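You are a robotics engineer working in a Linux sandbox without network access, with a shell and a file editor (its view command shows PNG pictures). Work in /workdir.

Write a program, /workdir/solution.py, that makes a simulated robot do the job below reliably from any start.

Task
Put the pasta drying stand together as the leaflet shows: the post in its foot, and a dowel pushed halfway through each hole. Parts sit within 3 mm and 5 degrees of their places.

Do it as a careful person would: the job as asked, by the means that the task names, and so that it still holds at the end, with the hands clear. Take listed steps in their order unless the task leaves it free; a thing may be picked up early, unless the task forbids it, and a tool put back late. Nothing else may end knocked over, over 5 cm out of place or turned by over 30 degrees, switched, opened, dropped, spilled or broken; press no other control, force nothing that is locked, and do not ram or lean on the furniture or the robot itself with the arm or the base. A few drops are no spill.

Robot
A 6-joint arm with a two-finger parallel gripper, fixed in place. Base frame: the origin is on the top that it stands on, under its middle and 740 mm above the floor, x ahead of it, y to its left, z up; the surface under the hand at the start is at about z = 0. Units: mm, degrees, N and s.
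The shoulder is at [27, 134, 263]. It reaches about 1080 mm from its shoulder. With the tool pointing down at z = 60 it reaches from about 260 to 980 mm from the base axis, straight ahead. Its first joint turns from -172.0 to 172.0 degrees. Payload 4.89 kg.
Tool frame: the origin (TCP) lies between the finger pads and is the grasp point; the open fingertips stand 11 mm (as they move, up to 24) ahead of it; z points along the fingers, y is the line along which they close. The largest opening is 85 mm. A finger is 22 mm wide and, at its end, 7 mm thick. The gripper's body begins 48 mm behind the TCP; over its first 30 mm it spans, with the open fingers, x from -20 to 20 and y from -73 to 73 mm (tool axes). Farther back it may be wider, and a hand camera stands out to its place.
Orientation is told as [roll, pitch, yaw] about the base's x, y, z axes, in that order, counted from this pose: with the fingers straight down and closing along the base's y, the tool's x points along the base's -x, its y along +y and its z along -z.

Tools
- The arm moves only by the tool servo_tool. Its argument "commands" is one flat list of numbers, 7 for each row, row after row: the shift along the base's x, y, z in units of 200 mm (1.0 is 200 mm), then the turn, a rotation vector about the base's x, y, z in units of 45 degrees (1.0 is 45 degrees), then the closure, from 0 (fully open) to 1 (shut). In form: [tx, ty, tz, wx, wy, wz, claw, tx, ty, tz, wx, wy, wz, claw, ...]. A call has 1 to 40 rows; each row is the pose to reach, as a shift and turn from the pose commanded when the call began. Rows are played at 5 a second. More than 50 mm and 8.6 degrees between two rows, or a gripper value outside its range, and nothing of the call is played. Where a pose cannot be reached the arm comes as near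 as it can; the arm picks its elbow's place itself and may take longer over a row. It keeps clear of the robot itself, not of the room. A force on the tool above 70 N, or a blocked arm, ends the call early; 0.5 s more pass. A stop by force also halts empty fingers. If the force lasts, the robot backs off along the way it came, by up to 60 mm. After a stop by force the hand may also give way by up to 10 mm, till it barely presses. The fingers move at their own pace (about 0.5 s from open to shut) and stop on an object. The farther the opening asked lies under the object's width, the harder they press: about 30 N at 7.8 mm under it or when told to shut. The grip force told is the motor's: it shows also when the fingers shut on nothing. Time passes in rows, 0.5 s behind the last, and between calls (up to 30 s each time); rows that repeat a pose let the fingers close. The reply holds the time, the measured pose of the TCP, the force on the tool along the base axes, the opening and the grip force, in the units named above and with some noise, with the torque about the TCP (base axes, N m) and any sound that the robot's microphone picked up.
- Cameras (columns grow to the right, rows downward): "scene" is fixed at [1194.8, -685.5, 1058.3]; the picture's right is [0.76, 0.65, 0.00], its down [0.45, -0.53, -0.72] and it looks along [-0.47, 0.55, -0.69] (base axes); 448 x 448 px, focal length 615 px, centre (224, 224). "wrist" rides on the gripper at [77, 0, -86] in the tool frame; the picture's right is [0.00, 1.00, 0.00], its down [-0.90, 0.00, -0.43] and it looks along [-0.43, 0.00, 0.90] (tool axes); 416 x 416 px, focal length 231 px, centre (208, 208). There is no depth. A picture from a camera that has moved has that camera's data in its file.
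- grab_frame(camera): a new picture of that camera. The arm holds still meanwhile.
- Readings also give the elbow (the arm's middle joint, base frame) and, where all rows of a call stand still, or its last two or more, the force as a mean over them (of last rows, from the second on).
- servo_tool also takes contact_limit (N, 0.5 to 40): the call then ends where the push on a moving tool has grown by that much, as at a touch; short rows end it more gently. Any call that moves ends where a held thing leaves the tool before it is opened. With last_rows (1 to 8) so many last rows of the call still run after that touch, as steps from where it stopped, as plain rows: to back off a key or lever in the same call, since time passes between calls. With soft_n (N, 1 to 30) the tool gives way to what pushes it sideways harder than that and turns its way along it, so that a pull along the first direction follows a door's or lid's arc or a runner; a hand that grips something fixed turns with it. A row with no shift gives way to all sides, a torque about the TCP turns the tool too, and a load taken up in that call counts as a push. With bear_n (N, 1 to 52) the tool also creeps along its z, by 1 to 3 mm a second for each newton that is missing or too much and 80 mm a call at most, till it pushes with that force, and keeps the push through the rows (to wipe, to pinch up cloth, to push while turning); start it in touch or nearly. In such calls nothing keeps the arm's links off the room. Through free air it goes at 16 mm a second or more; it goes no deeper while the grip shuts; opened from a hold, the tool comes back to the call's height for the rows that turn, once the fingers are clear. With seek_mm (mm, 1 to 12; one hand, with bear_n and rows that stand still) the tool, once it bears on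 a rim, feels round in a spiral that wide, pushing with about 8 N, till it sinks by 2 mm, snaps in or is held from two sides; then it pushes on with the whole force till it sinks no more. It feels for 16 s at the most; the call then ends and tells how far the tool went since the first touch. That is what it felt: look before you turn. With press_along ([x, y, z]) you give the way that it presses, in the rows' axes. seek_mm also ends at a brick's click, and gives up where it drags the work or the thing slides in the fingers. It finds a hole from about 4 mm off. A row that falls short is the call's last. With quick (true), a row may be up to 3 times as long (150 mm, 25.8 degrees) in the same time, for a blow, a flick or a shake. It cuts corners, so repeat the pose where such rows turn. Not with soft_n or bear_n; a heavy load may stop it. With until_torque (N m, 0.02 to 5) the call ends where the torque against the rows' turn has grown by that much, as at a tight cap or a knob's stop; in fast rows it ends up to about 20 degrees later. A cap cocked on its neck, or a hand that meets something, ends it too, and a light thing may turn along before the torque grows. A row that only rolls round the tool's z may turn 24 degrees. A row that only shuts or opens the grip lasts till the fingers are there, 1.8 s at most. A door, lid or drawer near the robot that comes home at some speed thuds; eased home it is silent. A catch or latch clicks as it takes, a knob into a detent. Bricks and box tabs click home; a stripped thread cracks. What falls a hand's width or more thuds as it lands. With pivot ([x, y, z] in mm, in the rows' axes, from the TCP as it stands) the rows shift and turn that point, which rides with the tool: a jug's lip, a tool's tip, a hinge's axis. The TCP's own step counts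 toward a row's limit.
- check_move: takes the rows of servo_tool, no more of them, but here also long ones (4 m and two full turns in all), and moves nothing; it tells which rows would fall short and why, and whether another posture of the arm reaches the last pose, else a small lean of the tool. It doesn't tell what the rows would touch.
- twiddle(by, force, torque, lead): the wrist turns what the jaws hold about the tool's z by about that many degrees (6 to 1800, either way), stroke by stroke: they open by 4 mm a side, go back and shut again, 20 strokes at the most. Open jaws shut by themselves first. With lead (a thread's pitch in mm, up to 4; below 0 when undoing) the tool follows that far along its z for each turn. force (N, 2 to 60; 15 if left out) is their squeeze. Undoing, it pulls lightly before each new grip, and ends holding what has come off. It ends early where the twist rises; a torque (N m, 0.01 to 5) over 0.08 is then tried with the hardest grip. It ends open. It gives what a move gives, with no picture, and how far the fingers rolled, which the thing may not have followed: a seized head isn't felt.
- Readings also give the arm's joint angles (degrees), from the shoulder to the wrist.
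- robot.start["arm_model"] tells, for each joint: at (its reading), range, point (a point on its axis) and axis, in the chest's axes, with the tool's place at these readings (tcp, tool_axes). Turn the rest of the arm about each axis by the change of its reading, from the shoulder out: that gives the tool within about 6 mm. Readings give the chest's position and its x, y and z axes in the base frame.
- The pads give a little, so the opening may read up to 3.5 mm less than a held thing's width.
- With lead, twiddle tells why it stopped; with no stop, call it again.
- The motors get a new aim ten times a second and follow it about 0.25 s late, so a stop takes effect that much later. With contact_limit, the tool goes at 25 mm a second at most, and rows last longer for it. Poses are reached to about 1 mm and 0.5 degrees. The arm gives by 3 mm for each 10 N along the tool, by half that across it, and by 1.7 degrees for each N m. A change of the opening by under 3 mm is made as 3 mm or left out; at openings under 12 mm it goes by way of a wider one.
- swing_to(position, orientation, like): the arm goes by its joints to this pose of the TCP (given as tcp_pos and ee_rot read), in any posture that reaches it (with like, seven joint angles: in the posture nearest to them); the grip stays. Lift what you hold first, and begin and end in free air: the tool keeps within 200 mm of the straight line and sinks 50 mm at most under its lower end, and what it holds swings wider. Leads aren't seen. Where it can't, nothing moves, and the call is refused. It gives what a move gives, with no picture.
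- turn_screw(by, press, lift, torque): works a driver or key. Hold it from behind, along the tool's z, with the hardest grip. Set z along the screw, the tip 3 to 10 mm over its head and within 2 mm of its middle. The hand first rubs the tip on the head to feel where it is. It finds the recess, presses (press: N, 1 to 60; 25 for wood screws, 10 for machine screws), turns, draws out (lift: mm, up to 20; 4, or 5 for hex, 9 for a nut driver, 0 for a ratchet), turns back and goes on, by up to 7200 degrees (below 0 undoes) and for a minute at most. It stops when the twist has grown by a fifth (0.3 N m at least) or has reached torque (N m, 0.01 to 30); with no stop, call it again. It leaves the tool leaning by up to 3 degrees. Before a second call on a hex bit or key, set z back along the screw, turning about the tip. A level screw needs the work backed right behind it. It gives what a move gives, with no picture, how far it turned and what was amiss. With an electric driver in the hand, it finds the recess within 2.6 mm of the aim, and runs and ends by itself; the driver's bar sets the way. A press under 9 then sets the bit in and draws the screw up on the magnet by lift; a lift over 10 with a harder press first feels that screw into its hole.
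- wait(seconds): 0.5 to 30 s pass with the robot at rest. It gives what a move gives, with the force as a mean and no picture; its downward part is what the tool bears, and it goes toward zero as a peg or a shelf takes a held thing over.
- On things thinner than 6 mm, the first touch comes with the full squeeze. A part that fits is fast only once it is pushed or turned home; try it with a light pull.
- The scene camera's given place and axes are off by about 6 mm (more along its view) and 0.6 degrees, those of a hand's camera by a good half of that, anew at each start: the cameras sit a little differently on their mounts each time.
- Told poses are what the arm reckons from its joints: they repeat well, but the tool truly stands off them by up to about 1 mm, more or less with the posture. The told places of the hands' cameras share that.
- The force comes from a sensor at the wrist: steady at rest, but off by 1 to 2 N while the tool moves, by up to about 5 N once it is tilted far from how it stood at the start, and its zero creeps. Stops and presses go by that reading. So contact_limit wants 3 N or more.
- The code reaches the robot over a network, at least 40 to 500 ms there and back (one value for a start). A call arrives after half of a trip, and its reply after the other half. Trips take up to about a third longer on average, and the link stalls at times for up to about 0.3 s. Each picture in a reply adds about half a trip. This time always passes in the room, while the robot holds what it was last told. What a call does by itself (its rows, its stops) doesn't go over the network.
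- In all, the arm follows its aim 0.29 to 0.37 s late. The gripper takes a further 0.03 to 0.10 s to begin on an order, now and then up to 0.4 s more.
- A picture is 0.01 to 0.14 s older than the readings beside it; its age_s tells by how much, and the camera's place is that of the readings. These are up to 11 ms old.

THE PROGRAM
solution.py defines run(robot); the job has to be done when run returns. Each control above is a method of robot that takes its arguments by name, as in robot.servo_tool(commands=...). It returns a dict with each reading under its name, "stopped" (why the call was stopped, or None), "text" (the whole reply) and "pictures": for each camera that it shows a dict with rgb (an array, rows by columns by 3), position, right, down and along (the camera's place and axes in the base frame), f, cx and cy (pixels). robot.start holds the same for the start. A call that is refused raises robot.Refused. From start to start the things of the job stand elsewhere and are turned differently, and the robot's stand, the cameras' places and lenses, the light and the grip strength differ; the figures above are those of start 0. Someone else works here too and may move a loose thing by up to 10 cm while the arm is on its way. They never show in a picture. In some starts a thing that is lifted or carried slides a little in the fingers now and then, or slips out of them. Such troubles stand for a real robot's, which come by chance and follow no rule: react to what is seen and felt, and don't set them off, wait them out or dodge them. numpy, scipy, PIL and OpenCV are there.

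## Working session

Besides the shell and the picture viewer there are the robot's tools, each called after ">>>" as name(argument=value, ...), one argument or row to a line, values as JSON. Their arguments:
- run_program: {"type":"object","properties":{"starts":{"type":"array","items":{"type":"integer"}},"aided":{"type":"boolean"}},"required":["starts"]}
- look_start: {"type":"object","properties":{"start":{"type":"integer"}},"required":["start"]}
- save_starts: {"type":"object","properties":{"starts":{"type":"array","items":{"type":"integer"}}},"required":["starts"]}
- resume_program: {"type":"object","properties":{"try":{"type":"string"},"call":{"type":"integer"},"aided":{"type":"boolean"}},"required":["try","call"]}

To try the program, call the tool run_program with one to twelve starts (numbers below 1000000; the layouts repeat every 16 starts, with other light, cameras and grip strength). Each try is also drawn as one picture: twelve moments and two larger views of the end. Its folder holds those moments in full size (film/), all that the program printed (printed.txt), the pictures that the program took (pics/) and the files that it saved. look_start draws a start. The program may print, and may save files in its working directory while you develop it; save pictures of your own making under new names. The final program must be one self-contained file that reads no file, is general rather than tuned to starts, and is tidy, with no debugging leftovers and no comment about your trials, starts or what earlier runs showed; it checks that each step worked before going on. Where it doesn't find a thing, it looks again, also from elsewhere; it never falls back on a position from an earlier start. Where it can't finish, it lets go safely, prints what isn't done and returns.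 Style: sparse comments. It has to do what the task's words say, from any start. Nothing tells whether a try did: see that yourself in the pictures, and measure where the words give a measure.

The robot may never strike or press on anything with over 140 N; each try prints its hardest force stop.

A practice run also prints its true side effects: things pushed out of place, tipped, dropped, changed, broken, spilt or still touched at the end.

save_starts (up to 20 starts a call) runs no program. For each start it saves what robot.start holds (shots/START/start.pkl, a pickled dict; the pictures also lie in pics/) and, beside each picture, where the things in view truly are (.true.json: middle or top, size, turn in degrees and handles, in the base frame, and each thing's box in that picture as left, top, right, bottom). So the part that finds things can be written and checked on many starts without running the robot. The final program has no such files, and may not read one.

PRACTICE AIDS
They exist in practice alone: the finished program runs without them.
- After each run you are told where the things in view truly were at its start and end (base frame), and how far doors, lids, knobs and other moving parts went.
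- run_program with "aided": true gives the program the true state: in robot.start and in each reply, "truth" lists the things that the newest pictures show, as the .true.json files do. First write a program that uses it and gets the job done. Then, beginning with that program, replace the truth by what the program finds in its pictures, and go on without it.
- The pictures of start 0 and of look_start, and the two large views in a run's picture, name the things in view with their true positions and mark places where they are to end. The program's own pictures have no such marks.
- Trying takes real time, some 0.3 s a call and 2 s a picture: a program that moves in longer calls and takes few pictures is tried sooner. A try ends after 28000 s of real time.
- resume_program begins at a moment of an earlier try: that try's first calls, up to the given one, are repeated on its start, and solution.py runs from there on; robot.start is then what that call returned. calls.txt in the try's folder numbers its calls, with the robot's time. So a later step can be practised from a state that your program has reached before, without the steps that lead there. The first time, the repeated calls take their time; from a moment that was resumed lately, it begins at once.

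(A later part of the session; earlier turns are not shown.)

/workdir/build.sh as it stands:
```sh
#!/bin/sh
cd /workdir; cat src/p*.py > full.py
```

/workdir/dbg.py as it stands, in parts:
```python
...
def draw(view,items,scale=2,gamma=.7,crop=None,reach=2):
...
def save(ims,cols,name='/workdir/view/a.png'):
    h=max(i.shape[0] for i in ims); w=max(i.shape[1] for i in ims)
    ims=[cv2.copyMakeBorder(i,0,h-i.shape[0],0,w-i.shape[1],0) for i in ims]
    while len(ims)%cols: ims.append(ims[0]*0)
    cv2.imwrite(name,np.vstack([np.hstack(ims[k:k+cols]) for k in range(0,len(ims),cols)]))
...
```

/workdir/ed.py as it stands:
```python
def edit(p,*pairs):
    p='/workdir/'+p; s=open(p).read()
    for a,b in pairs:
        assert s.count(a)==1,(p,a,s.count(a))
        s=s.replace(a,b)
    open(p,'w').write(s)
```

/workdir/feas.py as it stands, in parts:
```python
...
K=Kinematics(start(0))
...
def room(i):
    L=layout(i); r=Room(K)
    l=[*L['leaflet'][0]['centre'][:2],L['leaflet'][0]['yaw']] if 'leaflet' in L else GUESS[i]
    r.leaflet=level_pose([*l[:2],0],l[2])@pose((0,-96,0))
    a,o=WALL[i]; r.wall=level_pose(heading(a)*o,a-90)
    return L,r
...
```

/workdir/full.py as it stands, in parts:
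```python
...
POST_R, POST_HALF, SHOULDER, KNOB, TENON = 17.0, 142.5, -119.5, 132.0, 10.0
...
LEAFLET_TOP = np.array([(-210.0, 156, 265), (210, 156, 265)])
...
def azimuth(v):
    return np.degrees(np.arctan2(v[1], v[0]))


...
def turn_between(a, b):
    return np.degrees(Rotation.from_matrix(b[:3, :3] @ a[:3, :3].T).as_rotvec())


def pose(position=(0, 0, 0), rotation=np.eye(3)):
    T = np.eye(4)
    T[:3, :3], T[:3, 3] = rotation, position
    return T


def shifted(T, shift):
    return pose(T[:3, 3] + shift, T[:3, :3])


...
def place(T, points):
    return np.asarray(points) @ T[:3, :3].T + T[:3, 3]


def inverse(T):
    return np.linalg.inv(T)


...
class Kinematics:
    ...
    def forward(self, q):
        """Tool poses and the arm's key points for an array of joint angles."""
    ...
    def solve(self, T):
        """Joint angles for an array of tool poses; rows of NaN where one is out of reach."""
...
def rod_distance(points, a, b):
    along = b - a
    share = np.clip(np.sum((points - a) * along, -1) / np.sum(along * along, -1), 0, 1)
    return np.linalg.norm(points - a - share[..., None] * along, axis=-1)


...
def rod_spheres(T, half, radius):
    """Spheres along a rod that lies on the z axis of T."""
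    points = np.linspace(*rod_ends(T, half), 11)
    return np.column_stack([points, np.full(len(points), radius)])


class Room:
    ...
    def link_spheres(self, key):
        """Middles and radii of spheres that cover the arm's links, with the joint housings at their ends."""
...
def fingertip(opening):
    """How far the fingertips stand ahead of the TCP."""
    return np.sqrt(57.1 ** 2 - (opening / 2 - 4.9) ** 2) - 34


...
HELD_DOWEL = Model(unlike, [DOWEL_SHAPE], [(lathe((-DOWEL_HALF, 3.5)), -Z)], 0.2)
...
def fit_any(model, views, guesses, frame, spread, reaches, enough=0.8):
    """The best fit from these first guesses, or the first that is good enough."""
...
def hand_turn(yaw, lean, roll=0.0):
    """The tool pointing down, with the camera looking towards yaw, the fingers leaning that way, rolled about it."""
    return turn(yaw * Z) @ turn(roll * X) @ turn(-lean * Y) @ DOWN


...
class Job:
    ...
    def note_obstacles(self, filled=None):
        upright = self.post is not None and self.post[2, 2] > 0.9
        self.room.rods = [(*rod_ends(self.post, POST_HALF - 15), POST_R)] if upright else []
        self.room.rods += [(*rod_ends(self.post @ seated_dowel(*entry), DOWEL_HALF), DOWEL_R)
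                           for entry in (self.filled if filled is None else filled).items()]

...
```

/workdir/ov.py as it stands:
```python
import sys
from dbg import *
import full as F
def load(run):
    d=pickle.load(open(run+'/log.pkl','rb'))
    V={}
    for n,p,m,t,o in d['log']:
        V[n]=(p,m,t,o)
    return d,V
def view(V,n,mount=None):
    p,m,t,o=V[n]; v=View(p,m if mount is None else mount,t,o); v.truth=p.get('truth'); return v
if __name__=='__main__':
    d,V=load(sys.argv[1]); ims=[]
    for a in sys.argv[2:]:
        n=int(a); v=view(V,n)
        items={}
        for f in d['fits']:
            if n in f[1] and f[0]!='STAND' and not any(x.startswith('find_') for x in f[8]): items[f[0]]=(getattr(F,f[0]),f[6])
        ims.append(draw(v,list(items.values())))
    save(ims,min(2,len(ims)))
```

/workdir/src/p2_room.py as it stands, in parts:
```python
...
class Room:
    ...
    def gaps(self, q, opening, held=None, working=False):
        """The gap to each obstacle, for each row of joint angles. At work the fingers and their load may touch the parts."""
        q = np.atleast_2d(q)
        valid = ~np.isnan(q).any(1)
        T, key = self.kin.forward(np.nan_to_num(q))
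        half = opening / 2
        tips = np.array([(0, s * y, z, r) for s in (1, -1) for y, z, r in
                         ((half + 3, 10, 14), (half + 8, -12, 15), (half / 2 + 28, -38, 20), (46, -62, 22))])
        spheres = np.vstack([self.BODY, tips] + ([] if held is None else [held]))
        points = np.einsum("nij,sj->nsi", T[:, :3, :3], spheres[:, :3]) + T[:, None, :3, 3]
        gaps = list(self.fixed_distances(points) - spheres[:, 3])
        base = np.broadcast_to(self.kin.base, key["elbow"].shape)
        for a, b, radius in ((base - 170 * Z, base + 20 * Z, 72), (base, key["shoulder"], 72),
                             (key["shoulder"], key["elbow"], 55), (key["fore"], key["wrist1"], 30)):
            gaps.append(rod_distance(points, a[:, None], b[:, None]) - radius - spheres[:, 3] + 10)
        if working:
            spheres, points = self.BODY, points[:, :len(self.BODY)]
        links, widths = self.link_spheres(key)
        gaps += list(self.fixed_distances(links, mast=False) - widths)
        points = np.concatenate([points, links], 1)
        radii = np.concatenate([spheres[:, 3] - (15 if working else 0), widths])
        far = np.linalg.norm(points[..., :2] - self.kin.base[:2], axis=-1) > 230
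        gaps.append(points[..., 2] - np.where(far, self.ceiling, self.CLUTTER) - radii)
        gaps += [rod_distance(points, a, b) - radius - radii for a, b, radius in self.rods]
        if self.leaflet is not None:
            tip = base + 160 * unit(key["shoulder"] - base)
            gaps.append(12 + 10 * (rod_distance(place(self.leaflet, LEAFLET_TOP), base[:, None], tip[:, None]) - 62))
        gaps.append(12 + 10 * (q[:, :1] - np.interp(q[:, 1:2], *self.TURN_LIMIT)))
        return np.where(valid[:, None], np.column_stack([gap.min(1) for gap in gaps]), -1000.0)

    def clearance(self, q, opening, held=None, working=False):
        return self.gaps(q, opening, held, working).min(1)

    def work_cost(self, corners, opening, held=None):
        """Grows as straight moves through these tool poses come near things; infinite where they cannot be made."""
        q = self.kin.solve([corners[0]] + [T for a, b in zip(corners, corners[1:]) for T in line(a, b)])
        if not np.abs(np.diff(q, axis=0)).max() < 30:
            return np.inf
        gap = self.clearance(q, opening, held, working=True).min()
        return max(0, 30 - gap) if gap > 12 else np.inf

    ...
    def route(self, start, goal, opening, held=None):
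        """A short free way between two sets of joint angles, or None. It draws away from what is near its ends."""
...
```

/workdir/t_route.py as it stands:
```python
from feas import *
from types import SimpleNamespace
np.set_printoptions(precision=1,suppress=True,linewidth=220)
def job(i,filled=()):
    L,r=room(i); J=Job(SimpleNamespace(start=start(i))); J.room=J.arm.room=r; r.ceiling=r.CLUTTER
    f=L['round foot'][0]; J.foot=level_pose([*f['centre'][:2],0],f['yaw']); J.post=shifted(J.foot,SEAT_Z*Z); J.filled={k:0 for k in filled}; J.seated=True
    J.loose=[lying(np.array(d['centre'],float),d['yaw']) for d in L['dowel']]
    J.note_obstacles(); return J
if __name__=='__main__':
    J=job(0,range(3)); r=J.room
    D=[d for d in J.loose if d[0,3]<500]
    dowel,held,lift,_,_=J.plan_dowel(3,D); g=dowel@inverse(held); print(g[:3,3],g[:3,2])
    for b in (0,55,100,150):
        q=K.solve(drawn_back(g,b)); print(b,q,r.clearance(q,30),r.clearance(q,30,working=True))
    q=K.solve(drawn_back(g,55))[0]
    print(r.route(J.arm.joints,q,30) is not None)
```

```bash
cd /workdir && sed -n 60p runs/028_start87/out.txt | cut -c130-700; grep -n "" runs/028_start87/out.txt | sed -n 76,330p | grep -v "fit DISC\|fit STAND\|> release\|plan_dowel\|find_dowels\|leave_dowel\|> take\|locate_dowel\|check_stand\|= \[" | awk '/fill_hole \[1\]/{p=1} p' | head -90 | cut -c1-150
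```

```text
.0, 100.5, 137.9, 154.8, 72.5]', "out of reach, approached as far as the arm can: row 20 (row 20: the arm would meet the robot's body; short by 5.0 mm and 1.0 degrees)"]
190:> fill_hole [1] #168 411s
191:  > insert_dowel [1] #168 411s
199:      fit HELD_DOWEL [174] share 0.86 moved [0.4 0.3 0. ] [-0. -0. -0.] ERR [-0.2 -0.2  0. ] yaw -163.1/-162.8 true -163.0 tilt 90.0 true 9
201:        #175 [807.8 197.1  69.8] F [-0.  -0.5 -0.4] w 24.1 T [0.08, -0.02, -0.01]
202:        #176 [801.1 195.7  35.6] F [ 0.1 -0.2 -0.2] w 24.1 T [0.02, 0.02, 0.01]
203:        #177 [801.2 195.8  35.8] F [-0.  -0.4 -0.2] w 9.4 T [0.06, -0.01, -0.02]
204:        #178 [800.7 195.3 110.4] F [-0.4 -0.5 -1.1] w 9.4 T [0.04, 0.04, -0.01]
205:    > aim [1, 0, 0] #178 428s
206:      fit HELD_DOWEL [180] share 0.91 moved [ 2.3  0.4 -3.4] [ 0.1 -4.1  0. ] ERR [-2.3  3.2 -1.7] yaw -49.1/-43.2 true -43.0 tilt 88.1 true 9
207:      fit SEATED_POST [180] share 1.00 moved [0.  0.4 0.9] [-0.1  0.   0. ] ERR [ 0.6 -0.1  0.4] yaw -73.2/-82.7 true -73.0 tilt 0.3 true 0
208:    > push [0, -24, 30] #181 441s
209:      #182 [464.3 102.1 174.5] F [-0.2 -0.3  0.2] w 9.4 T [0.07, -0.01, 0.0]
210:      #183 [471.3  96.3 174.2] F [-1.4  0.9  3. ] w 9.4 T [-0.17, -0.22, 0.02]
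211:      #184 [464.2 102.1 174. ] F [-0.2 -0.4  0.4] w 9.4 T [0.03, -0.05, 0.0]
212:      = -24
213:    > aim [1, 0, 0] #185 448s
214:      fit HELD_DOWEL [187] share 0.91 moved [ 0.7  0.  -2.2] [-0.  -1.1  0. ] ERR [-4.4  4.4 -2.7] yaw 137.1/-43.3 true -43.0 tilt 90.9 true 9
215:      fit SEATED_POST [187] share 0.00 moved [-0. -0.  0.] [0. 0. 0.] ERR [ 0.2 -0.5 -0.5] yaw -73.2/-92.1 true -73.0 tilt 0.3 true 0
216:    > push [0, -24, 30] #188 452s
217:      #189 [464.9 100.4 172.9] F [-0.2 -0.   0.3] w 9.4 T [-0.04, -0.02, 0.0]
218:      #190 [472.9  93.7 173. ] F [-1.8  1.8  1. ] w 9.4 T [0.01, -0.06, 0.07]
219:      #191 [465.5  99.9 172.4] F [-0.  -0.5  0.3] w 9.4 T [0.09, 0.03, 0.0]
220:      = -24
221:    > aim [1, 0, 0] #192 459s
222:      fit HELD_DOWEL [194] share 0.91 moved [ 0.1  0.  -1.1] [-0.  -0.5 -0. ] ERR [-4.6  5.  -2.9] yaw 129.4/-43.4 true -43.0 tilt 91.5 true 10
223:      fit SEATED_POST [194] share 0.00 moved [-0. -0.  0.] [0. 0. 0.] ERR [-2.8  2.5 -0.5] yaw -73.2/-92.1 true -74.0 tilt 0.3 true 0
227:      fit SEATED_POST [197] share 0.72 moved [ 0.  -0.2 -0. ] [ 0.2  0.3 -0.1] ERR [-1.2 -0.3 -0.5] yaw -73.3/-30.6 true -74.0 tilt 0.3 true 0
229:    > aim [1, 0, 24] #197 469s
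230:      fit HELD_DOWEL [199] share 0.94 moved [-1.9 -0.2  3.5] [-0.1  2.5  0. ] ERR [-3.1  2.1  0.5] yaw 57.3/-41.9 true -41.0 tilt 94.1 true 16
231:      fit SEATED_POST [199] share 0.00 moved [-0.  0.  0.] [0. 0. 0.] ERR [-0.7 -0.4 -0.5] yaw -73.0/-27.2 true -74.0 tilt 0.4 true 0
235:      fit SEATED_POST [202] share 0.84 moved [ 0.1 -0.2 -0. ] [ 0.1  0.3 -0. ] ERR [-0.3 -0.2 -0.5] yaw -73.0/-21.3 true -74.0 tilt 0.3 true 0
237:    > aim [1, 0, 24] #202 481s
238:      fit HELD_DOWEL [204] share 0.93 moved [-0.6  0.   0.3] [0.  0.3 0. ] ERR [-3.2  2.5  0.9] yaw 51.8/-43.5 true -43.0 tilt 92.4 true 16
239:      fit SEATED_POST [204] share 0.93 moved [ 0.  -0.2  0.5] [-0.  0. -0.] ERR [ 0.3 -0.4  0. ] yaw -73.4/-18.6 true -74.0 tilt 0.3 true 0
243:      fit SEATED_POST [207] share 0.82 moved [ 0.  -0.3 -0. ] [0.1 0.2 0. ] ERR [-0.3  0.2 -0.5] yaw -73.4/-29.3 true -74.0 tilt 0.2 true 0
245:    !! the dowel did not go into the hole
246:  !! the dowel did not go into the hole
247:> let_go [] #207 495s
248:  #209 STOP stopped in row 20: the force on the tool changed by as much as was asked; the commanded pose now lies on the row's line, as far along 
250:> fill_hole [1] #211 508s
251:  > insert_dowel [1] #211 508s
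259:      fit HELD_DOWEL [217] share 0.94 moved [0.2 0.3 0. ] [-0.  -0.  -0.1] ERR [-1.1 -0.2 -0. ] yaw -163.1/-163.0 true -163.0 tilt 90.0 true 9
261:        #218 [821.  155.   70.1] F [ 0.3 -0.3 -0.6] w 24.1 T [0.01, 0.05, 0.01]
262:        #219 [814.1 151.9  35.9] F [ 0.4 -0.4 -0.3] w 24.1 T [0.02, 0.01, 0.01]
263:        #220 [814.  151.9  36. ] F [ 0.3 -0.3 -0.1] w 9.4 T [0.0, 0.05, 0.01]
264:        #221 [814.1 152.3 110.6] F [-0.1 -0.3 -0.8] w 9.4 T [0.02, 0.03, -0.01]
265:    > aim [1, 0, 0] #221 525s
266:      fit HELD_DOWEL [223] share 0.88 moved [ 2.   0.4 -3.9] [ 0.1 -2.3 -0. ] ERR [-2.2  2.8 -1.7] yaw -45.3/-43.7 true -44.0 tilt 89.9 true 10
267:      fit SEATED_POST [223] share 0.87 moved [0.  0.1 0.9] [0. 0. 0.] ERR [0.5 0.1 0.4] yaw -73.4/-38.5 true -74.0 tilt 0.3 true 0
268:    > push [0, -24, 30] #224 536s
269:      #225 [467.5  99.8 173.5] F [0.  0.3 0.4] w 9.4 T [-0.05, 0.0, 0.0]
270:      #226 [473.7  93.3 174.3] F [-1.   1.8  1.6] w 9.4 T [-0.05, -0.03, 0.03]
271:      #227 [466.8  99.9 173.7] F [0.1 0.2 0.5] w 9.4 T [0.01, 0.03, -0.01]
272:      = -24
273:    > aim [1, 0, 0] #228 543s
274:      fit HELD_DOWEL [230] share 0.89 moved [ 0.5  0.  -1.9] [-0.  -0.6  0. ] ERR [-3.6  3.8 -2.2] yaw 124.8/-43.4 true -43.0 tilt 91.4 true 11
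275:      fit SEATED_POST [230] share 0.82 moved [ 0.  -0.1  0.8] [-0.1  0.   0. ] ERR [0.6 0.2 0.3] yaw -73.4/-7.4 true -74.0 tilt 0.3 true 0
276:    > push [0, -24, 30] #231 547s
277:      #232 [469.   99.3 172.9] F [-0.2  0.1  0.6] w 9.4 T [0.01, -0.06, 0.0]
278:      #233 [475.8  92.2 173.2] F [-1.6  2.3  0.9] w 9.4 T [-0.05, -0.03, 0.05]
279:      #234 [468.7  98.4 172.8] F [0.2 0.1 0.6] w 9.4 T [-0.02, 0.06, -0.01]
280:      = -24
281:    > aim [1, 0, 0] #235 555s
282:      fit HELD_DOWEL [237] share 0.93 moved [ 0.1  0.  -0.9] [ 0.  -0.3  0. ] ERR [-4.1  4.3 -2.7] yaw 129.8/-43.4 true -43.0 tilt 91.6 true 11
283:      fit SEATED_POST [237] share 0.74 moved [0.  0.1 1.8] [-0.  0.  0.] ERR [-1.4  2.2  1.3] yaw -73.4/-21.8 true -74.0 tilt 0.3 true 0
284:    > push [0, -24, 30] #238 559s
285:      #239 [469.4  97.7 176.6] F [0.1 0.3 0.4] w 9.4 T [-0.04, 0.03, -0.01]
286:      #240 [477.   91.3 176.9] F [-0.3  0.1  1.1] w 9.4 T [0.02, -0.06, 0.0]
287:      #241 [483.6  84.1 176.1] F [-0.5  0.7  1.8] w 9.4 T [-0.14, -0.11, -0.01]
288:      #242 [490.9  77.7 175.6] F [0.  0.2 0.8] w 9.4 T [-0.07, -0.03, -0.01]
289:      #243 [498.7  70.8 175.3] F [-1.1  1.3 -0.1] w 9.4 T [-0.04, 0.01, 0.01]
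290:      #244 [491.3  77.2 174.7] F [ 1.4 -1.2 -1.2] w 9.4 T [-0.11, -0.08, -0.01]
291:      #245 [498.1  70.7 174.4] F [-0.7  1.8 -0.9] w 9.4 T [0.04, 0.04, 0.04]
292:      #246 [491.8  77.2 176.3] F [ 0.9 -0.7 -3.3] w 9.4 T [-0.03, 0.03, -0.01]
293:      #247 [499.2  70.3 176.9] F [-1.3  1.3 -1.3] w 9.4 T [0.09, 0.05, 0.01]
294:      #248 [491.2  77.2 173. ] F [ 1.6 -1.5 -0.6] w 9.4 T [-0.06, -0.1, 0.0]
295:      #249 [498.   71.1 171.8] F [-0.3  0.3 -0.1] w 9.4 T [-0.02, 0.0, -0.01]
296:      #250 [505.4  64.4 171.2] F [-0.1  0.2  0.1] w 9.4 T [0.0, 0.04, -0.01]
297:      #251 [511.5  57.7 171.7] F [-0.7  1.2 -2.3] w 9.4 T [0.09, 0.11, 0.01]
298:      #252 [508.6  60.9 170. ] F [ 0.3  0.  -0.7] w 9.4 T [0.02, 0.07, 0.0]
299:      = 30
302:  > centre_dowel [1] #254 590s
306:      fit SEATED_POST [257] share 0.76 moved [ 0.1  0.  -0. ] [-0.1  0.2  0. ] ERR [-0.5 -0.2 -0.5] yaw -73.4/36.4 true -73.0 tilt 0.2 true 0
308:    > measure_dowel [1] #257 595s
309:      fit DOWEL [257] share 0.20 moved [-0.  0.  0.] [0. 0. 0.] ERR [-8.4  8.9  0.1] yaw -54.0/-43.4 true -43.0 tilt 88.6 true 9
310:      = {0: 0.2, 1: -89.8}
311:    > shift_dowel [1] #257 595s
312:      > grip_in_place [24.0] #257 595s
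313:        #258 [544.4  11.2 448.8] F [-0.3 -0.4  0.3] w 24.5 T [0.04, -0.09, 0.0]
314:        #259 [410.2 153.7 207.8] F [0.2 0.3 1.1] w 24.5 T [0.02, 0.04, -0.02]
```

```bash
cd /workdir && python - <<'E'
from ov import *
ims=[]
for run,n in (('runs/028_start87',180),('runs/028_start87',223),('runs/028_start98',None)):
    d,V=load(run)
    fs=[f for f in d['fits'] if f[0]=='HELD_DOWEL' and 'aim' in f[8]]
    if n is None: n=fs[0][1][0]
    v=view(V,n); f=max([f for f in fs if f[1]==[n]],key=lambda f:f[7]); f0=[f for f in fs if f[1]==[n]][0]
    print(n,len([f for f in fs if f[1]==[n]]))
    ims+= [draw(v,[],scale=3.5,crop=(130,200,290,416)),draw(v,[(HELD_DOWEL,f[6])],scale=3.5,crop=(130,200,290,416))]
save([ims[i] for i in (0,2,4,1,3,5)],3)
E
for s in 80 87 90 98; do grep -A3 "> aim" runs/028_start$s/out.txt | grep "HELD_DOWEL\|> push" | cut -c1-110 | sed 's/  */ /g' | sed 's/fit HELD_DOWEL//' | paste - - | head -7; done
```

```text
180 1
223 1
66 1
  [69] share 0.93 moved [-1.3 0.2 -0.5] [ 0. -0.3 0. ] ERR [ 0.3 -0.6 1.3] yaw -83.0/17	 > push [12, -24, 130.0] #70 160s
  [103] share 0.86 moved [-1.1 0.2 -2.6] [-0.1 -0.1 0. ] ERR [-0.4 -0.1 1. ] yaw 123.1/2	 > push [24, -24, 130.0] #104 242s
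  [154] share 0.82 moved [-0.1 0.2 -0.9] [ 0. -0.7 0. ] ERR [-0. -1.2 0.2] yaw -121.3/	 > push [0, -24, 30] #155 360s
  [216] share 0.93 moved [-0.8 0.2 0.7] [0. 0.1 0. ] ERR [0.1 0.5 1.1] yaw -88.8/88.5 tr	 > push [0, -24, 85] #217 492s
  [275] share 0.90 moved [-1.3 0.3 -0.8] [ 0.1 -0.1 0. ] ERR [-0.4 -0.5 1.2] yaw -64.3/1	 > push [0, -24, 130.0] #276 595s
  [308] share 0.92 moved [-1.5 0.2 -0.7] [-0. -0. 0.] ERR [ 0.7 -0.1 1.2] yaw -24.5/148.	 > push [0, -24, 130.0] #309 667s
  [136] share 0.90 moved [ 1.4 0.2 -2.3] [-0. -1.4 -0. ] ERR [-0.6 2.6 -0.6] yaw 128.5/-	 > push [0, -24, 85] #137 356s
  [180] share 0.91 moved [ 2.3 0.4 -3.4] [ 0.1 -4.1 0. ] ERR [-2.3 3.2 -1.7] yaw -49.1/-	 > push [0, -24, 30] #181 441s
  [187] share 0.91 moved [ 0.7 0. -2.2] [-0. -1.1 0. ] ERR [-4.4 4.4 -2.7] yaw 137.1/-	 > push [0, -24, 30] #188 452s
  [194] share 0.91 moved [ 0.1 0. -1.1] [-0. -0.5 -0. ] ERR [-4.6 5. -2.9] yaw 129.4/-	  [199] share 0.94 moved [-1.9 -0.2 3.5] [-0.1 2.5 0. ] ERR [-3.1 2.1 0.5] yaw 57.3/-4
  [204] share 0.93 moved [-0.6 0. 0.3] [0. 0.3 0. ] ERR [-3.2 2.5 0.9] yaw 51.8/-43.5	  [223] share 0.88 moved [ 2. 0.4 -3.9] [ 0.1 -2.3 -0. ] ERR [-2.2 2.8 -1.7] yaw -45.3/-
 > push [0, -24, 30] #224 536s	  [230] share 0.89 moved [ 0.5 0. -1.9] [-0. -0.6 0. ] ERR [-3.6 3.8 -2.2] yaw 124.8/-
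 > push [0, -24, 30] #231 547s	  [237] share 0.93 moved [ 0.1 0. -0.9] [ 0. -0.3 0. ] ERR [-4.1 4.3 -2.7] yaw 129.8/-
  [100] share 0.97 moved [-0.1 -0.1 0.1] [-0. -0.4 -0. ] ERR [-0.5 -0.4 0.3] yaw 5.2/-17	 > push [0, -24, 130.0] #101 239s
  [133] share 0.96 moved [ 0.1 -0.2 -2.4] [ 0. 0.1 -0. ] ERR [-0.3 -0.4 0.4] yaw -144.0/	 > push [0, -24, 130.0] #134 313s
  [166] share 0.87 moved [ 0.4 -0.2 -2.2] [ 0.1 -0.2 0. ] ERR [0.2 1. 0.5] yaw -112.1/67.	 > push [0, -24, 130.0] #167 378s
  [202] share 0.50 moved [ 0.4 -0.3 0.9] [ 0. -0.3 -0. ] ERR [-0.6 2.8 -1. ] yaw -77.0/9	  [202] share 0.79 moved [-0.3 -0.2 2. ] [ 0. -0.3 0. ] ERR [-0.3 -0. -0.2] yaw -77.0/9
  [202] share 0.52 moved [ 0.3 -0.3 -0.7] [ 0. -0.1 -0. ] ERR [-0.9 5.2 -1.1] yaw -77.5/9	  [270] share 0.56 moved [ 0.3 -0.2 0.4] [ 0.1 0. -0. ] ERR [-1.6 2.6 -0.3] yaw -61.6/1
  [270] share 0.67 moved [ 0.4 -0.2 1.9] [ 0. -0.2 0. ] ERR [-0.1 0.6 -0.2] yaw -62.4/1	  [270] share 0.36 moved [ 0.7 -0.2 -1.5] [ 0.1 0. -0. ] ERR [-2.9 4.3 -0.8] yaw -61.4/1
  [304] share 0.94 moved [-0.7 -0.2 -0.2] [-0. 0.3 -0. ] ERR [-0.5 -0.4 -0.1] yaw 56.2/15	 > push [-12, -24, 130.0] #305 697s
  [66] share 0.96 moved [ 0.5 0.2 -2.8] [-0.1 -0.8 0. ] ERR [ 2.4 -0.1 -0.7] yaw -11.0/16	 > push [0, -24, 30] #67 141s
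  [120] share 0.90 moved [-1. 0.1 0.1] [-0.1 -0.2 -0. ] ERR [ 0.2 -0.1 0.8] yaw 12.8/-1	 > push [0, -24, 130.0] #121 238s
  [185] share 0.87 moved [ 0.1 0.1 -1.8] [-0.1 -0.2 0. ] ERR [0.9 1.1 0.1] yaw 48.1/-131.	 > push [0, -24, 30] #186 376s
  [246] share 0.95 moved [ 2. 0.3 -4.7] [ 0.1 -2.6 0. ] ERR [ 1.8 4.3 -2.6] yaw -123.7/	 > push [0, -24, 30] #247 493s
  [253] share 0.93 moved [ 0.5 0. -2.7] [-0. -0.8 0. ] ERR [ 2.1 7.3 -3.2] yaw 69.7/-1	 > push [0, -24, 30] #254 505s
  [260] share 0.92 moved [-0.2 0. -0.9] [-0. -0.2 0. ] ERR [ 1.7 8. -3.3] yaw 78.3/-1	 > push [0, -24, 30] #261 517s
```

View /workdir/view/a.png

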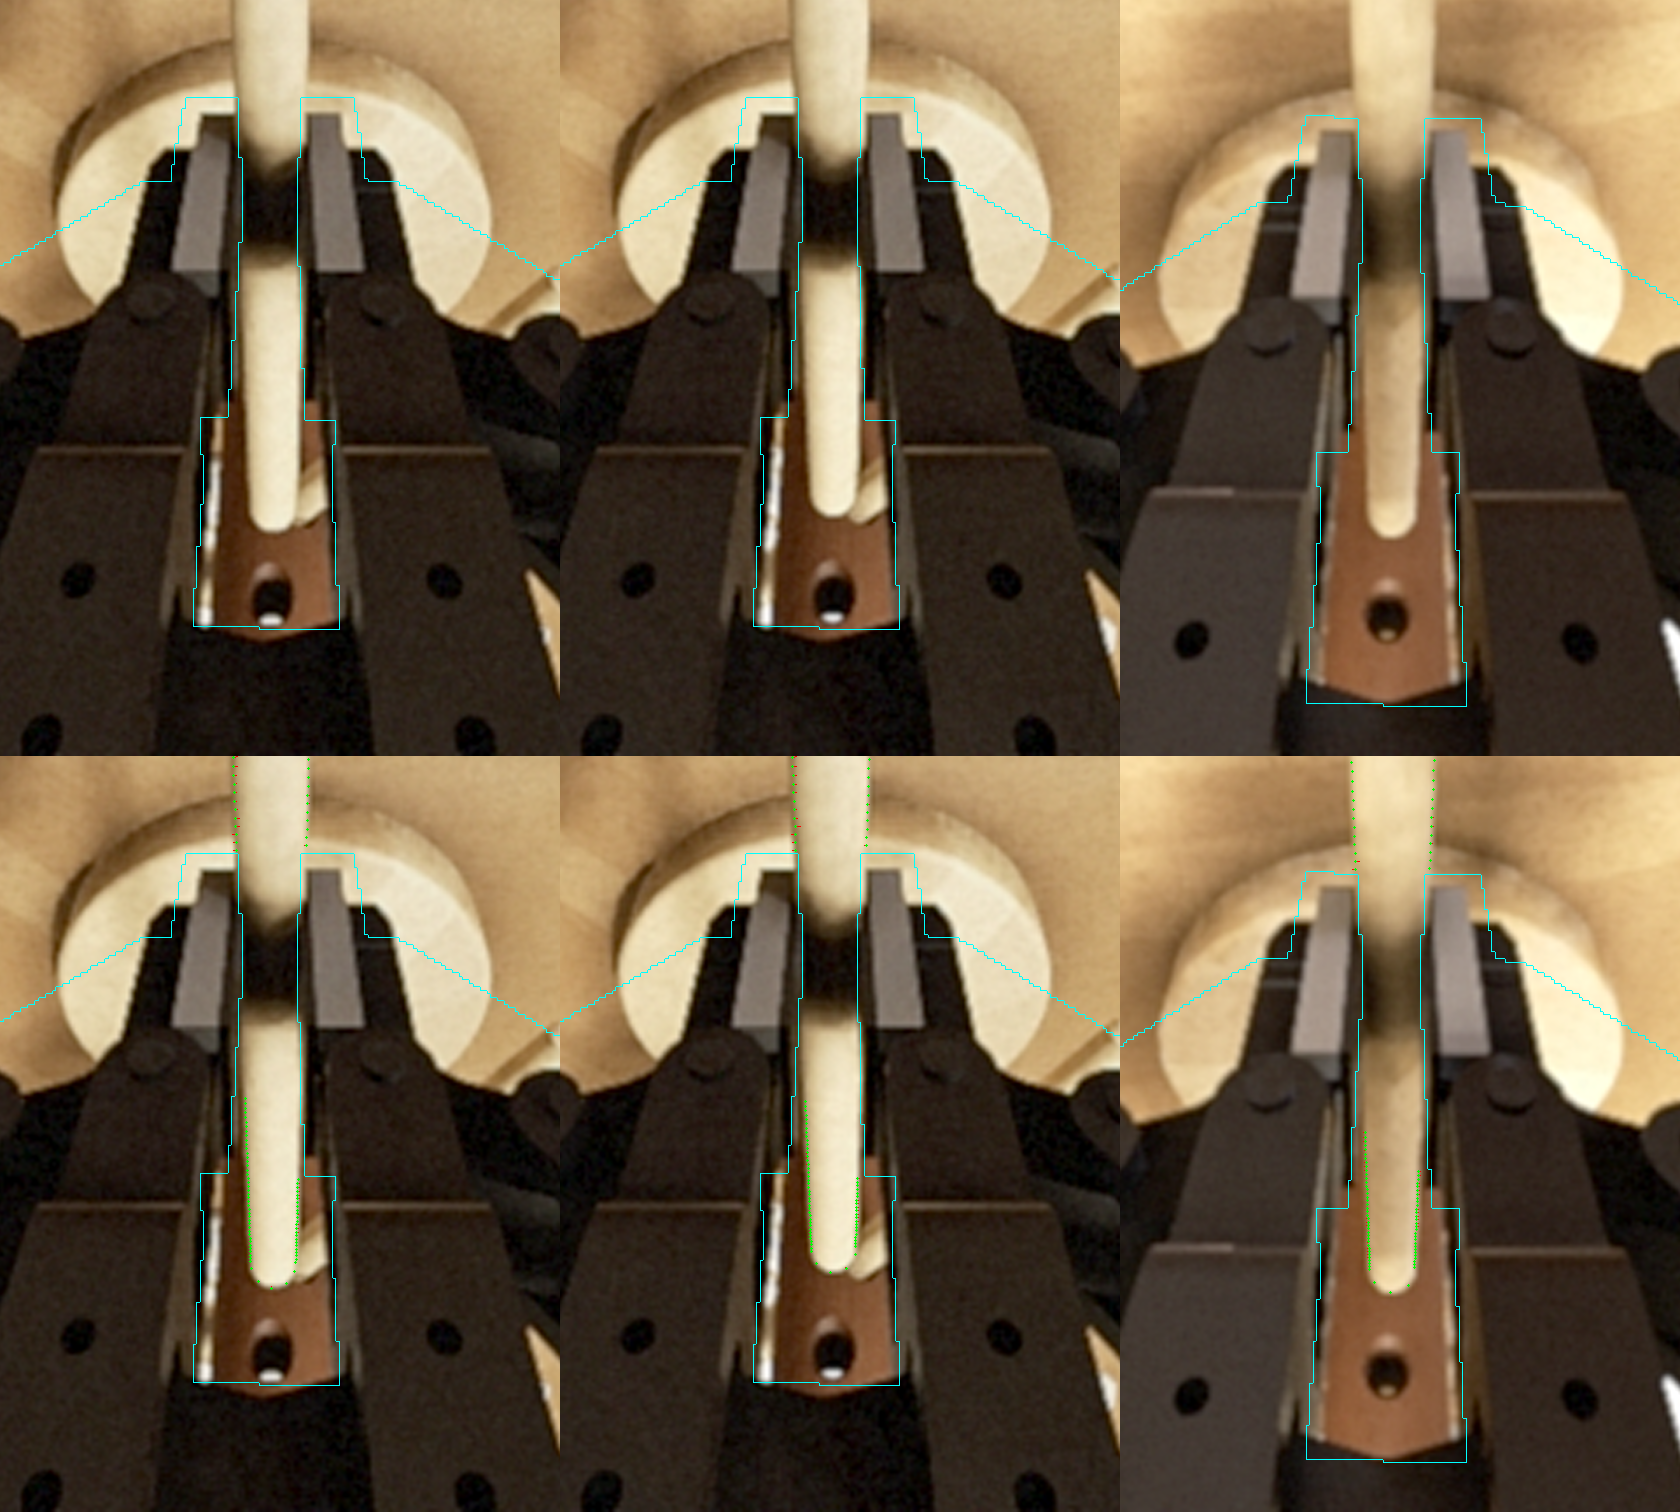

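```bash
cd /workdir && cat > t_aim.py <<'E'
from ov import *
import glob
np.set_printoptions(precision=1,suppress=True,linewidth=220,formatter={'float':lambda x:'%5.1f'%x})
for run in sorted(glob.glob('runs/028*')+['runs/025_start78']):
    d,V=load(run); prev=None; seen=set()
    for f in d['fits']:
        if f[0]!='HELD_DOWEL': continue
        if 'aim' not in f[8]: prev='pick'; continue
        if prev!='pick': continue
        prev='aim'; n=f[1][0]; v=view(V,n); T=f[2]; fr=f[3]
        tr=min([x for x in v.truth if x['name']=='dowel'],key=lambda x:np.linalg.norm(x['centre']-T[:3,3]))
        tip=(place(T,130*Z)-fr[:3,3])@T[:3,2]
        out='%s %3d tip %3.0f true'%(run[-2:],n,tip)+str(((tr['centre']-T[:3,3])@T[:3,:3])[::2])
        for sp in ((0.1,.5,4,.3,.05,.01),(0.1,.5,2,.3,1.5,.01)):
            R,s=fit_any(HELD_DOWEL,[v],[T@pose(z*Z) for z in (0,-4,4,-8,8)],fr,sp,(10,5,3,2))
            out+=' | %.2f'%s+str(np.r_[((R-T)[:3,3]@T[:3,:3])[::2],(turn_between(T,R)@T[:3,:3])[1],(place(R,130*Z)-place(T,130*Z))@T[:3,0]])
        print(out)
E
python t_aim.py
```

```text
78 133 tip 178 true[ -1.2  -2.2] | 0.94[ -0.0  -2.0  -0.0  -0.1] | 0.95[ -0.3  -1.8  -0.3  -0.9]
78 168 tip 145 true[ -0.5  -0.5] | 0.84[ -0.0  -1.0   0.0  -0.0] | 0.84[  0.0  -0.2   0.1   0.2]
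78 215 tip 145 true[  0.1   0.6] | 0.84[  0.0   1.7  -0.0  -0.0] | 0.84[ -0.1  -1.3  -0.5  -1.2]
78 260 tip 145 true[ -0.8  -1.0] | 0.95[ -0.0  -0.5  -0.0  -0.0] | 0.95[ -0.0  -0.6  -0.1  -0.1]
78 306 tip 178 true[ -0.6  -2.7] | 0.90[ -0.0  -2.1  -0.0  -0.1] | 0.91[ -0.4  -1.9  -0.4  -1.3]
80  69 tip 178 true[ -0.4  -0.2] | 0.92[ -0.1  -0.0  -0.0  -0.1] | 0.95[ -0.4   0.3  -0.4  -1.4]
80 103 tip 178 true[ -0.3  -2.2] | 0.84[ -0.1  -2.1  -0.0  -0.1] | 0.85[ -0.3  -1.9  -0.3  -1.0]
80 154 tip 105 true[  0.4   0.1] | 0.82[  0.0   2.5  -0.0  -0.0] | 0.81[  0.3  -0.4  -0.6  -1.1]
80 216 tip 145 true[  0.3   0.2] | 0.94[ -0.0   2.8   0.0  -0.0] | 0.94[ -0.0   1.5  -0.0  -0.1]
80 275 tip 179 true[ -0.3  -0.4] | 0.88[ -0.0  -0.1  -0.0  -0.1] | 0.90[ -0.3   0.1  -0.3  -1.1]
80 308 tip 178 true[ -0.3  -0.1] | 0.89[ -0.1   0.1  -0.0  -0.1] | 0.91[ -0.2   0.2  -0.2  -0.6]
87 136 tip 145 true[  0.4   0.3] | 0.87[  0.0   4.6  -0.0  -0.1] | 0.87[ -0.2  -0.9  -0.7  -1.7]
87 180 tip 105 true[  2.3   0.4] | 0.85[  0.0   8.4  -0.0  -0.0] | 0.89[  2.6  -9.1  -4.5  -7.6]
87 223 tip 105 true[  1.1  -0.5] | 0.84[ -0.0   0.2  -0.0  -0.0] | 0.87[  1.6  -9.8  -2.7  -4.6]
87 287 tip 105 true[  2.9   0.6] | 0.77[  0.0  10.1  -0.0  -0.0] | 0.88[  1.3  -2.3  -2.8  -5.2]
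90 100 tip 179 true[ -0.1  -0.3] | 0.94[ -0.0  -0.0  -0.0  -0.1] | 0.97[ -0.3   0.2  -0.4  -1.2]
90 133 tip 178 true[  0.6  -1.9] | 0.95[  0.0  -2.4   0.0   0.1] | 0.96[  0.1  -2.4   0.1   0.5]
90 166 tip 178 true[  0.7  -3.2] | 0.86[  0.0  -2.4  -0.0  -0.0] | 0.89[ -0.1  -2.3  -0.2  -0.5]
90 202 tip 178 true[ -0.7  -2.0] | 0.78[ -0.0  -2.0  -0.0  -0.1] | 0.79[ -0.2  -1.9  -0.3  -0.9]
90 270 tip 178 true[  0.1  -2.6] | 0.63[  0.0  -2.4  -0.0  -0.0] | 0.64[ -0.0  -2.4  -0.1  -0.1]
90 304 tip 178 true[ -0.4  -0.5] | 0.93[ -0.0   0.2   0.0   0.0] | 0.93[  0.2   0.1   0.3   0.9]
98  66 tip 105 true[  0.0  -0.5] | 0.94[  0.0  -0.1  -0.0  -0.0] | 0.95[  0.3  -2.1  -0.7  -1.3]
98 120 tip 178 true[ -0.4   0.3] | 0.88[ -0.1   0.5  -0.0  -0.1] | 0.91[ -0.3   0.7  -0.4  -1.1]
98 185 tip 105 true[  0.3  -0.4] | 0.87[  0.0  -1.0  -0.0  -0.0] | 0.88[  0.1  -1.2  -0.2  -0.3]
98 246 tip 105 true[  0.3  -0.2] | 0.88[  0.0   1.1  -0.0  -0.0] | 0.97[  1.8 -10.1  -3.1  -5.2]
```

```bash
cd /workdir && grep -h "meet the robot" runs/*/out.txt | sed 's/.*joint angles: //' | cut -c1-200 | head; python - <<'E'
from t_route import *
J=job(7); r=J.room
for q in ([5.4,22,100.5,137.9,154.8,72.5],[5.4,22,100.5,137.9,150,72.5],[5.4,22,100.5,137.9,160,72.5],[5.4,22,100.5,137.9,154.8,0],[5.4,22,100.5,137.9,154.8,-90],[5.4,22,100.5,137.9,154.8,180]):
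    T,key=K.forward(q); P=place(T[0],r.BODY[:,:3])
    print(q,T[0][:3,3],T[0][:3,2],'fore',(rod_distance(P,key['fore'][0],key['wrist1'][0])-r.BODY[:,3]),'w1',(rod_distance(P,key['wrist1'][0],key['wrist2'][0])-r.BODY[:,3]))
E
```

```text
[-26.9, -23.4, 0.0, 159.0, 149.1, 71.2, -53.1]', "out of reach, approached as far as the arm can: row 20 (row 20: the arm would meet the robot's body; short by 12.0 mm and 1.0 degrees)"]
[-26.4, -22.5, 0.0, 159.2, 150.6, 71.8, -52.1]', "out of reach, approached as far as the arm can: row 18 (row 18: the arm would meet the robot's body; short by 13.0 mm and 1.0 degrees)"]
[5.4, 22.0, 0.0, 100.5, 137.9, 154.8, 72.5]', "out of reach, approached as far as the arm can: row 20 (row 20: the arm would meet the robot's body; short by 5.0 mm and 1.0 degrees)"]
[5.4, 22, 100.5, 137.9, 154.8, 72.5] [679.  -26.8 373.7] [ 0.2 -0.9 -0.4] fore [106.1  75.   70.1  77.6  91.9 106.7 135.1 128.9 120.5 108.5  89.9] w1 [106.1  75.   66.   60.7  55.3  45.1  57.4 126.3 117.2 108.5  89.9]
[5.4, 22, 100.5, 137.9, 150, 72.5] [682.9 -17.  356.4] [ 0.2 -0.8 -0.5] fore [112.7  80.8  74.6  80.5  93.2 106.7 134.4 138.  128.6 111.2  92.5] w1 [112.7  80.7  69.5  62.4  55.8  45.1  57.4 133.1 123.3 111.2  92.5]
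[5.4, 22, 100.5, 137.9, 160, 72.5] [674.5 -35.7 393.3] [ 0.2 -0.9 -0.3] fore [ 99.8  69.4  65.8  75.   90.7 106.7 135.8 119.2 111.8 106.8  88.5] w1 [ 99.8  69.4  62.6  59.1  54.9  45.1  57.4 118.2 110.1 106.8  88.5]
[5.4, 22, 100.5, 137.9, 154.8, 0] [679.  -26.8 373.7] [ 0.2 -0.9 -0.4] fore [106.1  75.   70.1  77.6  91.9 106.7 135.1  40.1  56.5 143.5 136.7] w1 [106.1  75.   66.   60.7  55.3  45.1  57.4  40.1  56.1 143.5 136.7]
[5.4, 22, 100.5, 137.9, 154.8, -90] [679.  -26.8 373.7] [ 0.2 -0.9 -0.4] fore [106.1  75.   70.1  77.6  91.9 106.7 135.1  82.7  85.5 119.1 132.8] w1 [106.1  75.   66.   60.7  55.3  45.1  57.4  82.7  85.5 118.8 132.4]
[5.4, 22, 100.5, 137.9, 154.8, 180] [679.  -26.8 373.7] [ 0.2 -0.9 -0.4] fore [106.1  75.   70.1  77.6  91.9 106.7 135.1 165.4 149.1  56.9  69.7] w1 [106.1  75.   66.   60.7  55.3  45.1  57.4 165.4 149.   56.9  69.7]
```

```bash
cd /workdir && grep -n "^ *7[0-2]\b\|^7[0-2]\b" runs/028_start87/calls.txt | cut -c1-300; python - <<'E'
from t_route import *
from ov import load
d,V=load('runs/028_start87'); f=[f for f in d['fits'] if f[0]=='POST' and f[1]==[70]][0]
held=inverse(V[70][2])@f[6]; print(held)
J=job(7); r=J.room
q=[5.4,22,100.5,137.9,154.8,72.5]
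T,key=K.forward(q); P=place(T[0],rod_spheres(held,POST_HALF,POST_R)[:,:3]); print(P[[0,-1]],{k:v[0] for k,v in key.items()})
L,w=r.link_spheres(key); print((np.linalg.norm(P[:,None]-L[0][None],axis=-1)-w-17).min(0))
print(V[70][2], K.solve(V[70][2]))
E
```

```text
70:70 150.7 s grab_frame
71:71 155.9 s servo_tool
72:72 161.8 s servo_tool
[[  0.04   0.4   -0.91 -23.07]
 [  1.    -0.09  -0.     0.08]
 [ -0.08  -0.91  -0.41   4.78]
 [  0.     0.     0.     1.  ]]
[[681.08 -39.81 250.29]
 [683.57 -40.72 535.28]] {'side': array([-0.09,  1.  ,  0.  ]), 'shoulder': array([ 47.01, 137.44, 263.1 ]), 'elbow': array([205.51, 152.42, 657.15]), 'fore': array([217.85,  21.93, 657.15]), 'wrist1': array([547.05,  53.05, 446.49]), 'wrist2': array([535.09, 179.56, 446.49]), 'wrist3': array([631.16, 188.64, 473.07])}
[565.51 541.46 517.72 494.31 473.22 460.81  97.88 144.36 198.02 211.85 193.36 180.11 172.04 407.23 373.07 339.52 306.72 274.92 244.43 215.67 187.76 161.09 135.97 112.38 398.49 363.63 329.26 295.52 262.61 230.82 200.55
 170.81 141.9  113.97  86.81]
[[ -0.64   0.7   -0.3  721.1 ]
 [  0.64   0.71   0.3   -0.1 ]
 [  0.42   0.    -0.91 181.  ]
 [  0.     0.     0.     1.  ]] [[-16.11  39.66  73.15  90.48  78.25  26.36]]
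```

```bash
cd /workdir && python - <<'E'
from ed import edit
edit('src/p2_room.py',('''                             (key["shoulder"], key["elbow"], 55), (key["fore"], key["wrist1"], 30)):''',
'''                             (key["shoulder"], key["elbow"], 55), (key["fore"], key["wrist1"], 30),
                             (key["wrist1"] - 20 * key["side"], key["wrist1"], 52)):'''))
E
./build.sh; cat > t_mr.py <<'E'
from t_route import *
import time
for i,d in ((10,(0,0)),(10,(8.6,-4.9)),(10,(-5,-6)),(14,(0,0)),(14,(5,-5)),(14,(-6,-3))):
    J=job(i); room=J.room; arm=J.arm; J.post=None; J.note_obstacles()
    room.leaflet=shifted(room.leaflet,np.r_[d,0])
    T=pose((592.6,-61.5,479.9),hand_turn(-135-20,-10)) if i==10 else pose((520,-250,480),hand_turn(-135-40,-10))
    q0=K.solve(T)[0]
    radii = np.linalg.norm((place(room.leaflet, LEAFLET_TOP) - arm.kin.base)[:, :2], axis=1)
    back, options = room.leaflet[:3, 1], []
    for along, lean, roll in itertools.product((150, 125, 100), (15, 25), np.arange(-45, 46, 9)):
        R = hand_turn(azimuth(back), lean, roll)
        point = place(room.leaflet, (along * (-1, 1)[np.argmin(radii)], 65, 110))
        touch = pose(point - fingertip(0) * R[:, 2], R)
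        way = [shifted(touch, 40 * Z - 40 * back), shifted(touch, -35 * back)]
        options.append((room.work_cost(way, 0) + (150 - along) / 5 + abs(roll) / 9, (along,lean,roll),way))
    o=sorted([x for x in options if x[0]<np.inf],key=lambda x:x[0]); print(i,d,radii,q0,room.clearance(q0,0),len(o))
    for c,k,w in o[:7]:
        q=K.solve(w[0])[0]; g=room.gaps(q,0)[0]; t=time.time(); print('   %.0f'%c,k[0],k[1],int(k[2]),q,g.min().round(),g.argmin(),room.route(q0,q,0) is not None,'%.1fs'%(time.time()-t))
E
python t_mr.py
```

```text
10 (0, 0) [213.7 549.9] [-24.6  -1.1  88.4  93.8  82.4 130.8] [-47.4] 0
10 (8.6, -4.9) [213.9 556.7] [-24.6  -1.1  88.4  93.8  82.4 130.8] [-15.5] 0
10 (-5, -6) [206.  543.3] [-24.6  -1.1  88.4  93.8  82.4 130.8] [-125.3] 0
14 (0, 0) [180.9 575.2] [-47.2  -2.8  89.9  93.2  82.1 128.3] [-193.5] 4
   13 150 15 45 [ -39.1    4.5  131.8   90.1   99.  -113. ] 23.0 16 True 0.1s
   18 125 15 45 [ -37.1    7.6  128.1   89.3   97.5 -111.6] 47.0 2 True 0.1s
   21 100 15 36 [ -37.5    3.9  129.3   94.7   94.4 -115.1] 48.0 2 True 0.1s
   23 100 15 45 [ -35.3   10.6  124.3   88.4   96.3 -110.4] 47.0 2 True 0.1s
14 (5, -5) [182.8 579.8] [-47.2  -2.8  89.9  93.2  82.1 128.3] [-127.2] 8
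   13 150 15 45 [ -39.2    5.3  130.9   90.    99.  -113.1] 47.0 2 True 0.0s
   16 125 15 36 [ -39.6    1.4  131.9   95.1   95.7 -116.8] 48.0 2 True 0.0s
   18 125 15 45 [ -37.2    8.4  127.2   89.1   97.6 -111.7] 47.0 2 True 0.0s
   19 100 15 27 [ -40.4   -2.2  133.5  100.8   92.  -120.3] 48.0 2 True 0.0s
   20 150 15 36 [ -41.9   -2.1  135.4   95.3   97.1 -118.6] 14.0 16 True 0.0s
   21 100 15 36 [ -37.6    4.7  128.3   94.6   94.4 -115.2] 48.0 2 True 0.0s
   21 100 25 45 [ -41.2   12.8  123.    85.6   91.4 -114. ] 34.0 16 True 0.1s
14 (-6, -3) [174.2 569. ] [-47.2  -2.8  89.9  93.2  82.1 128.3] [-233.4] 2
   20 125 15 45 [ -38.     7.   128.9   89.5   98.2 -112.2] 20.0 16 True 1.1s
   23 100 15 45 [ -36.1   10.1  125.1   88.6   96.8 -111. ] 42.0 12 True 0.9s
```

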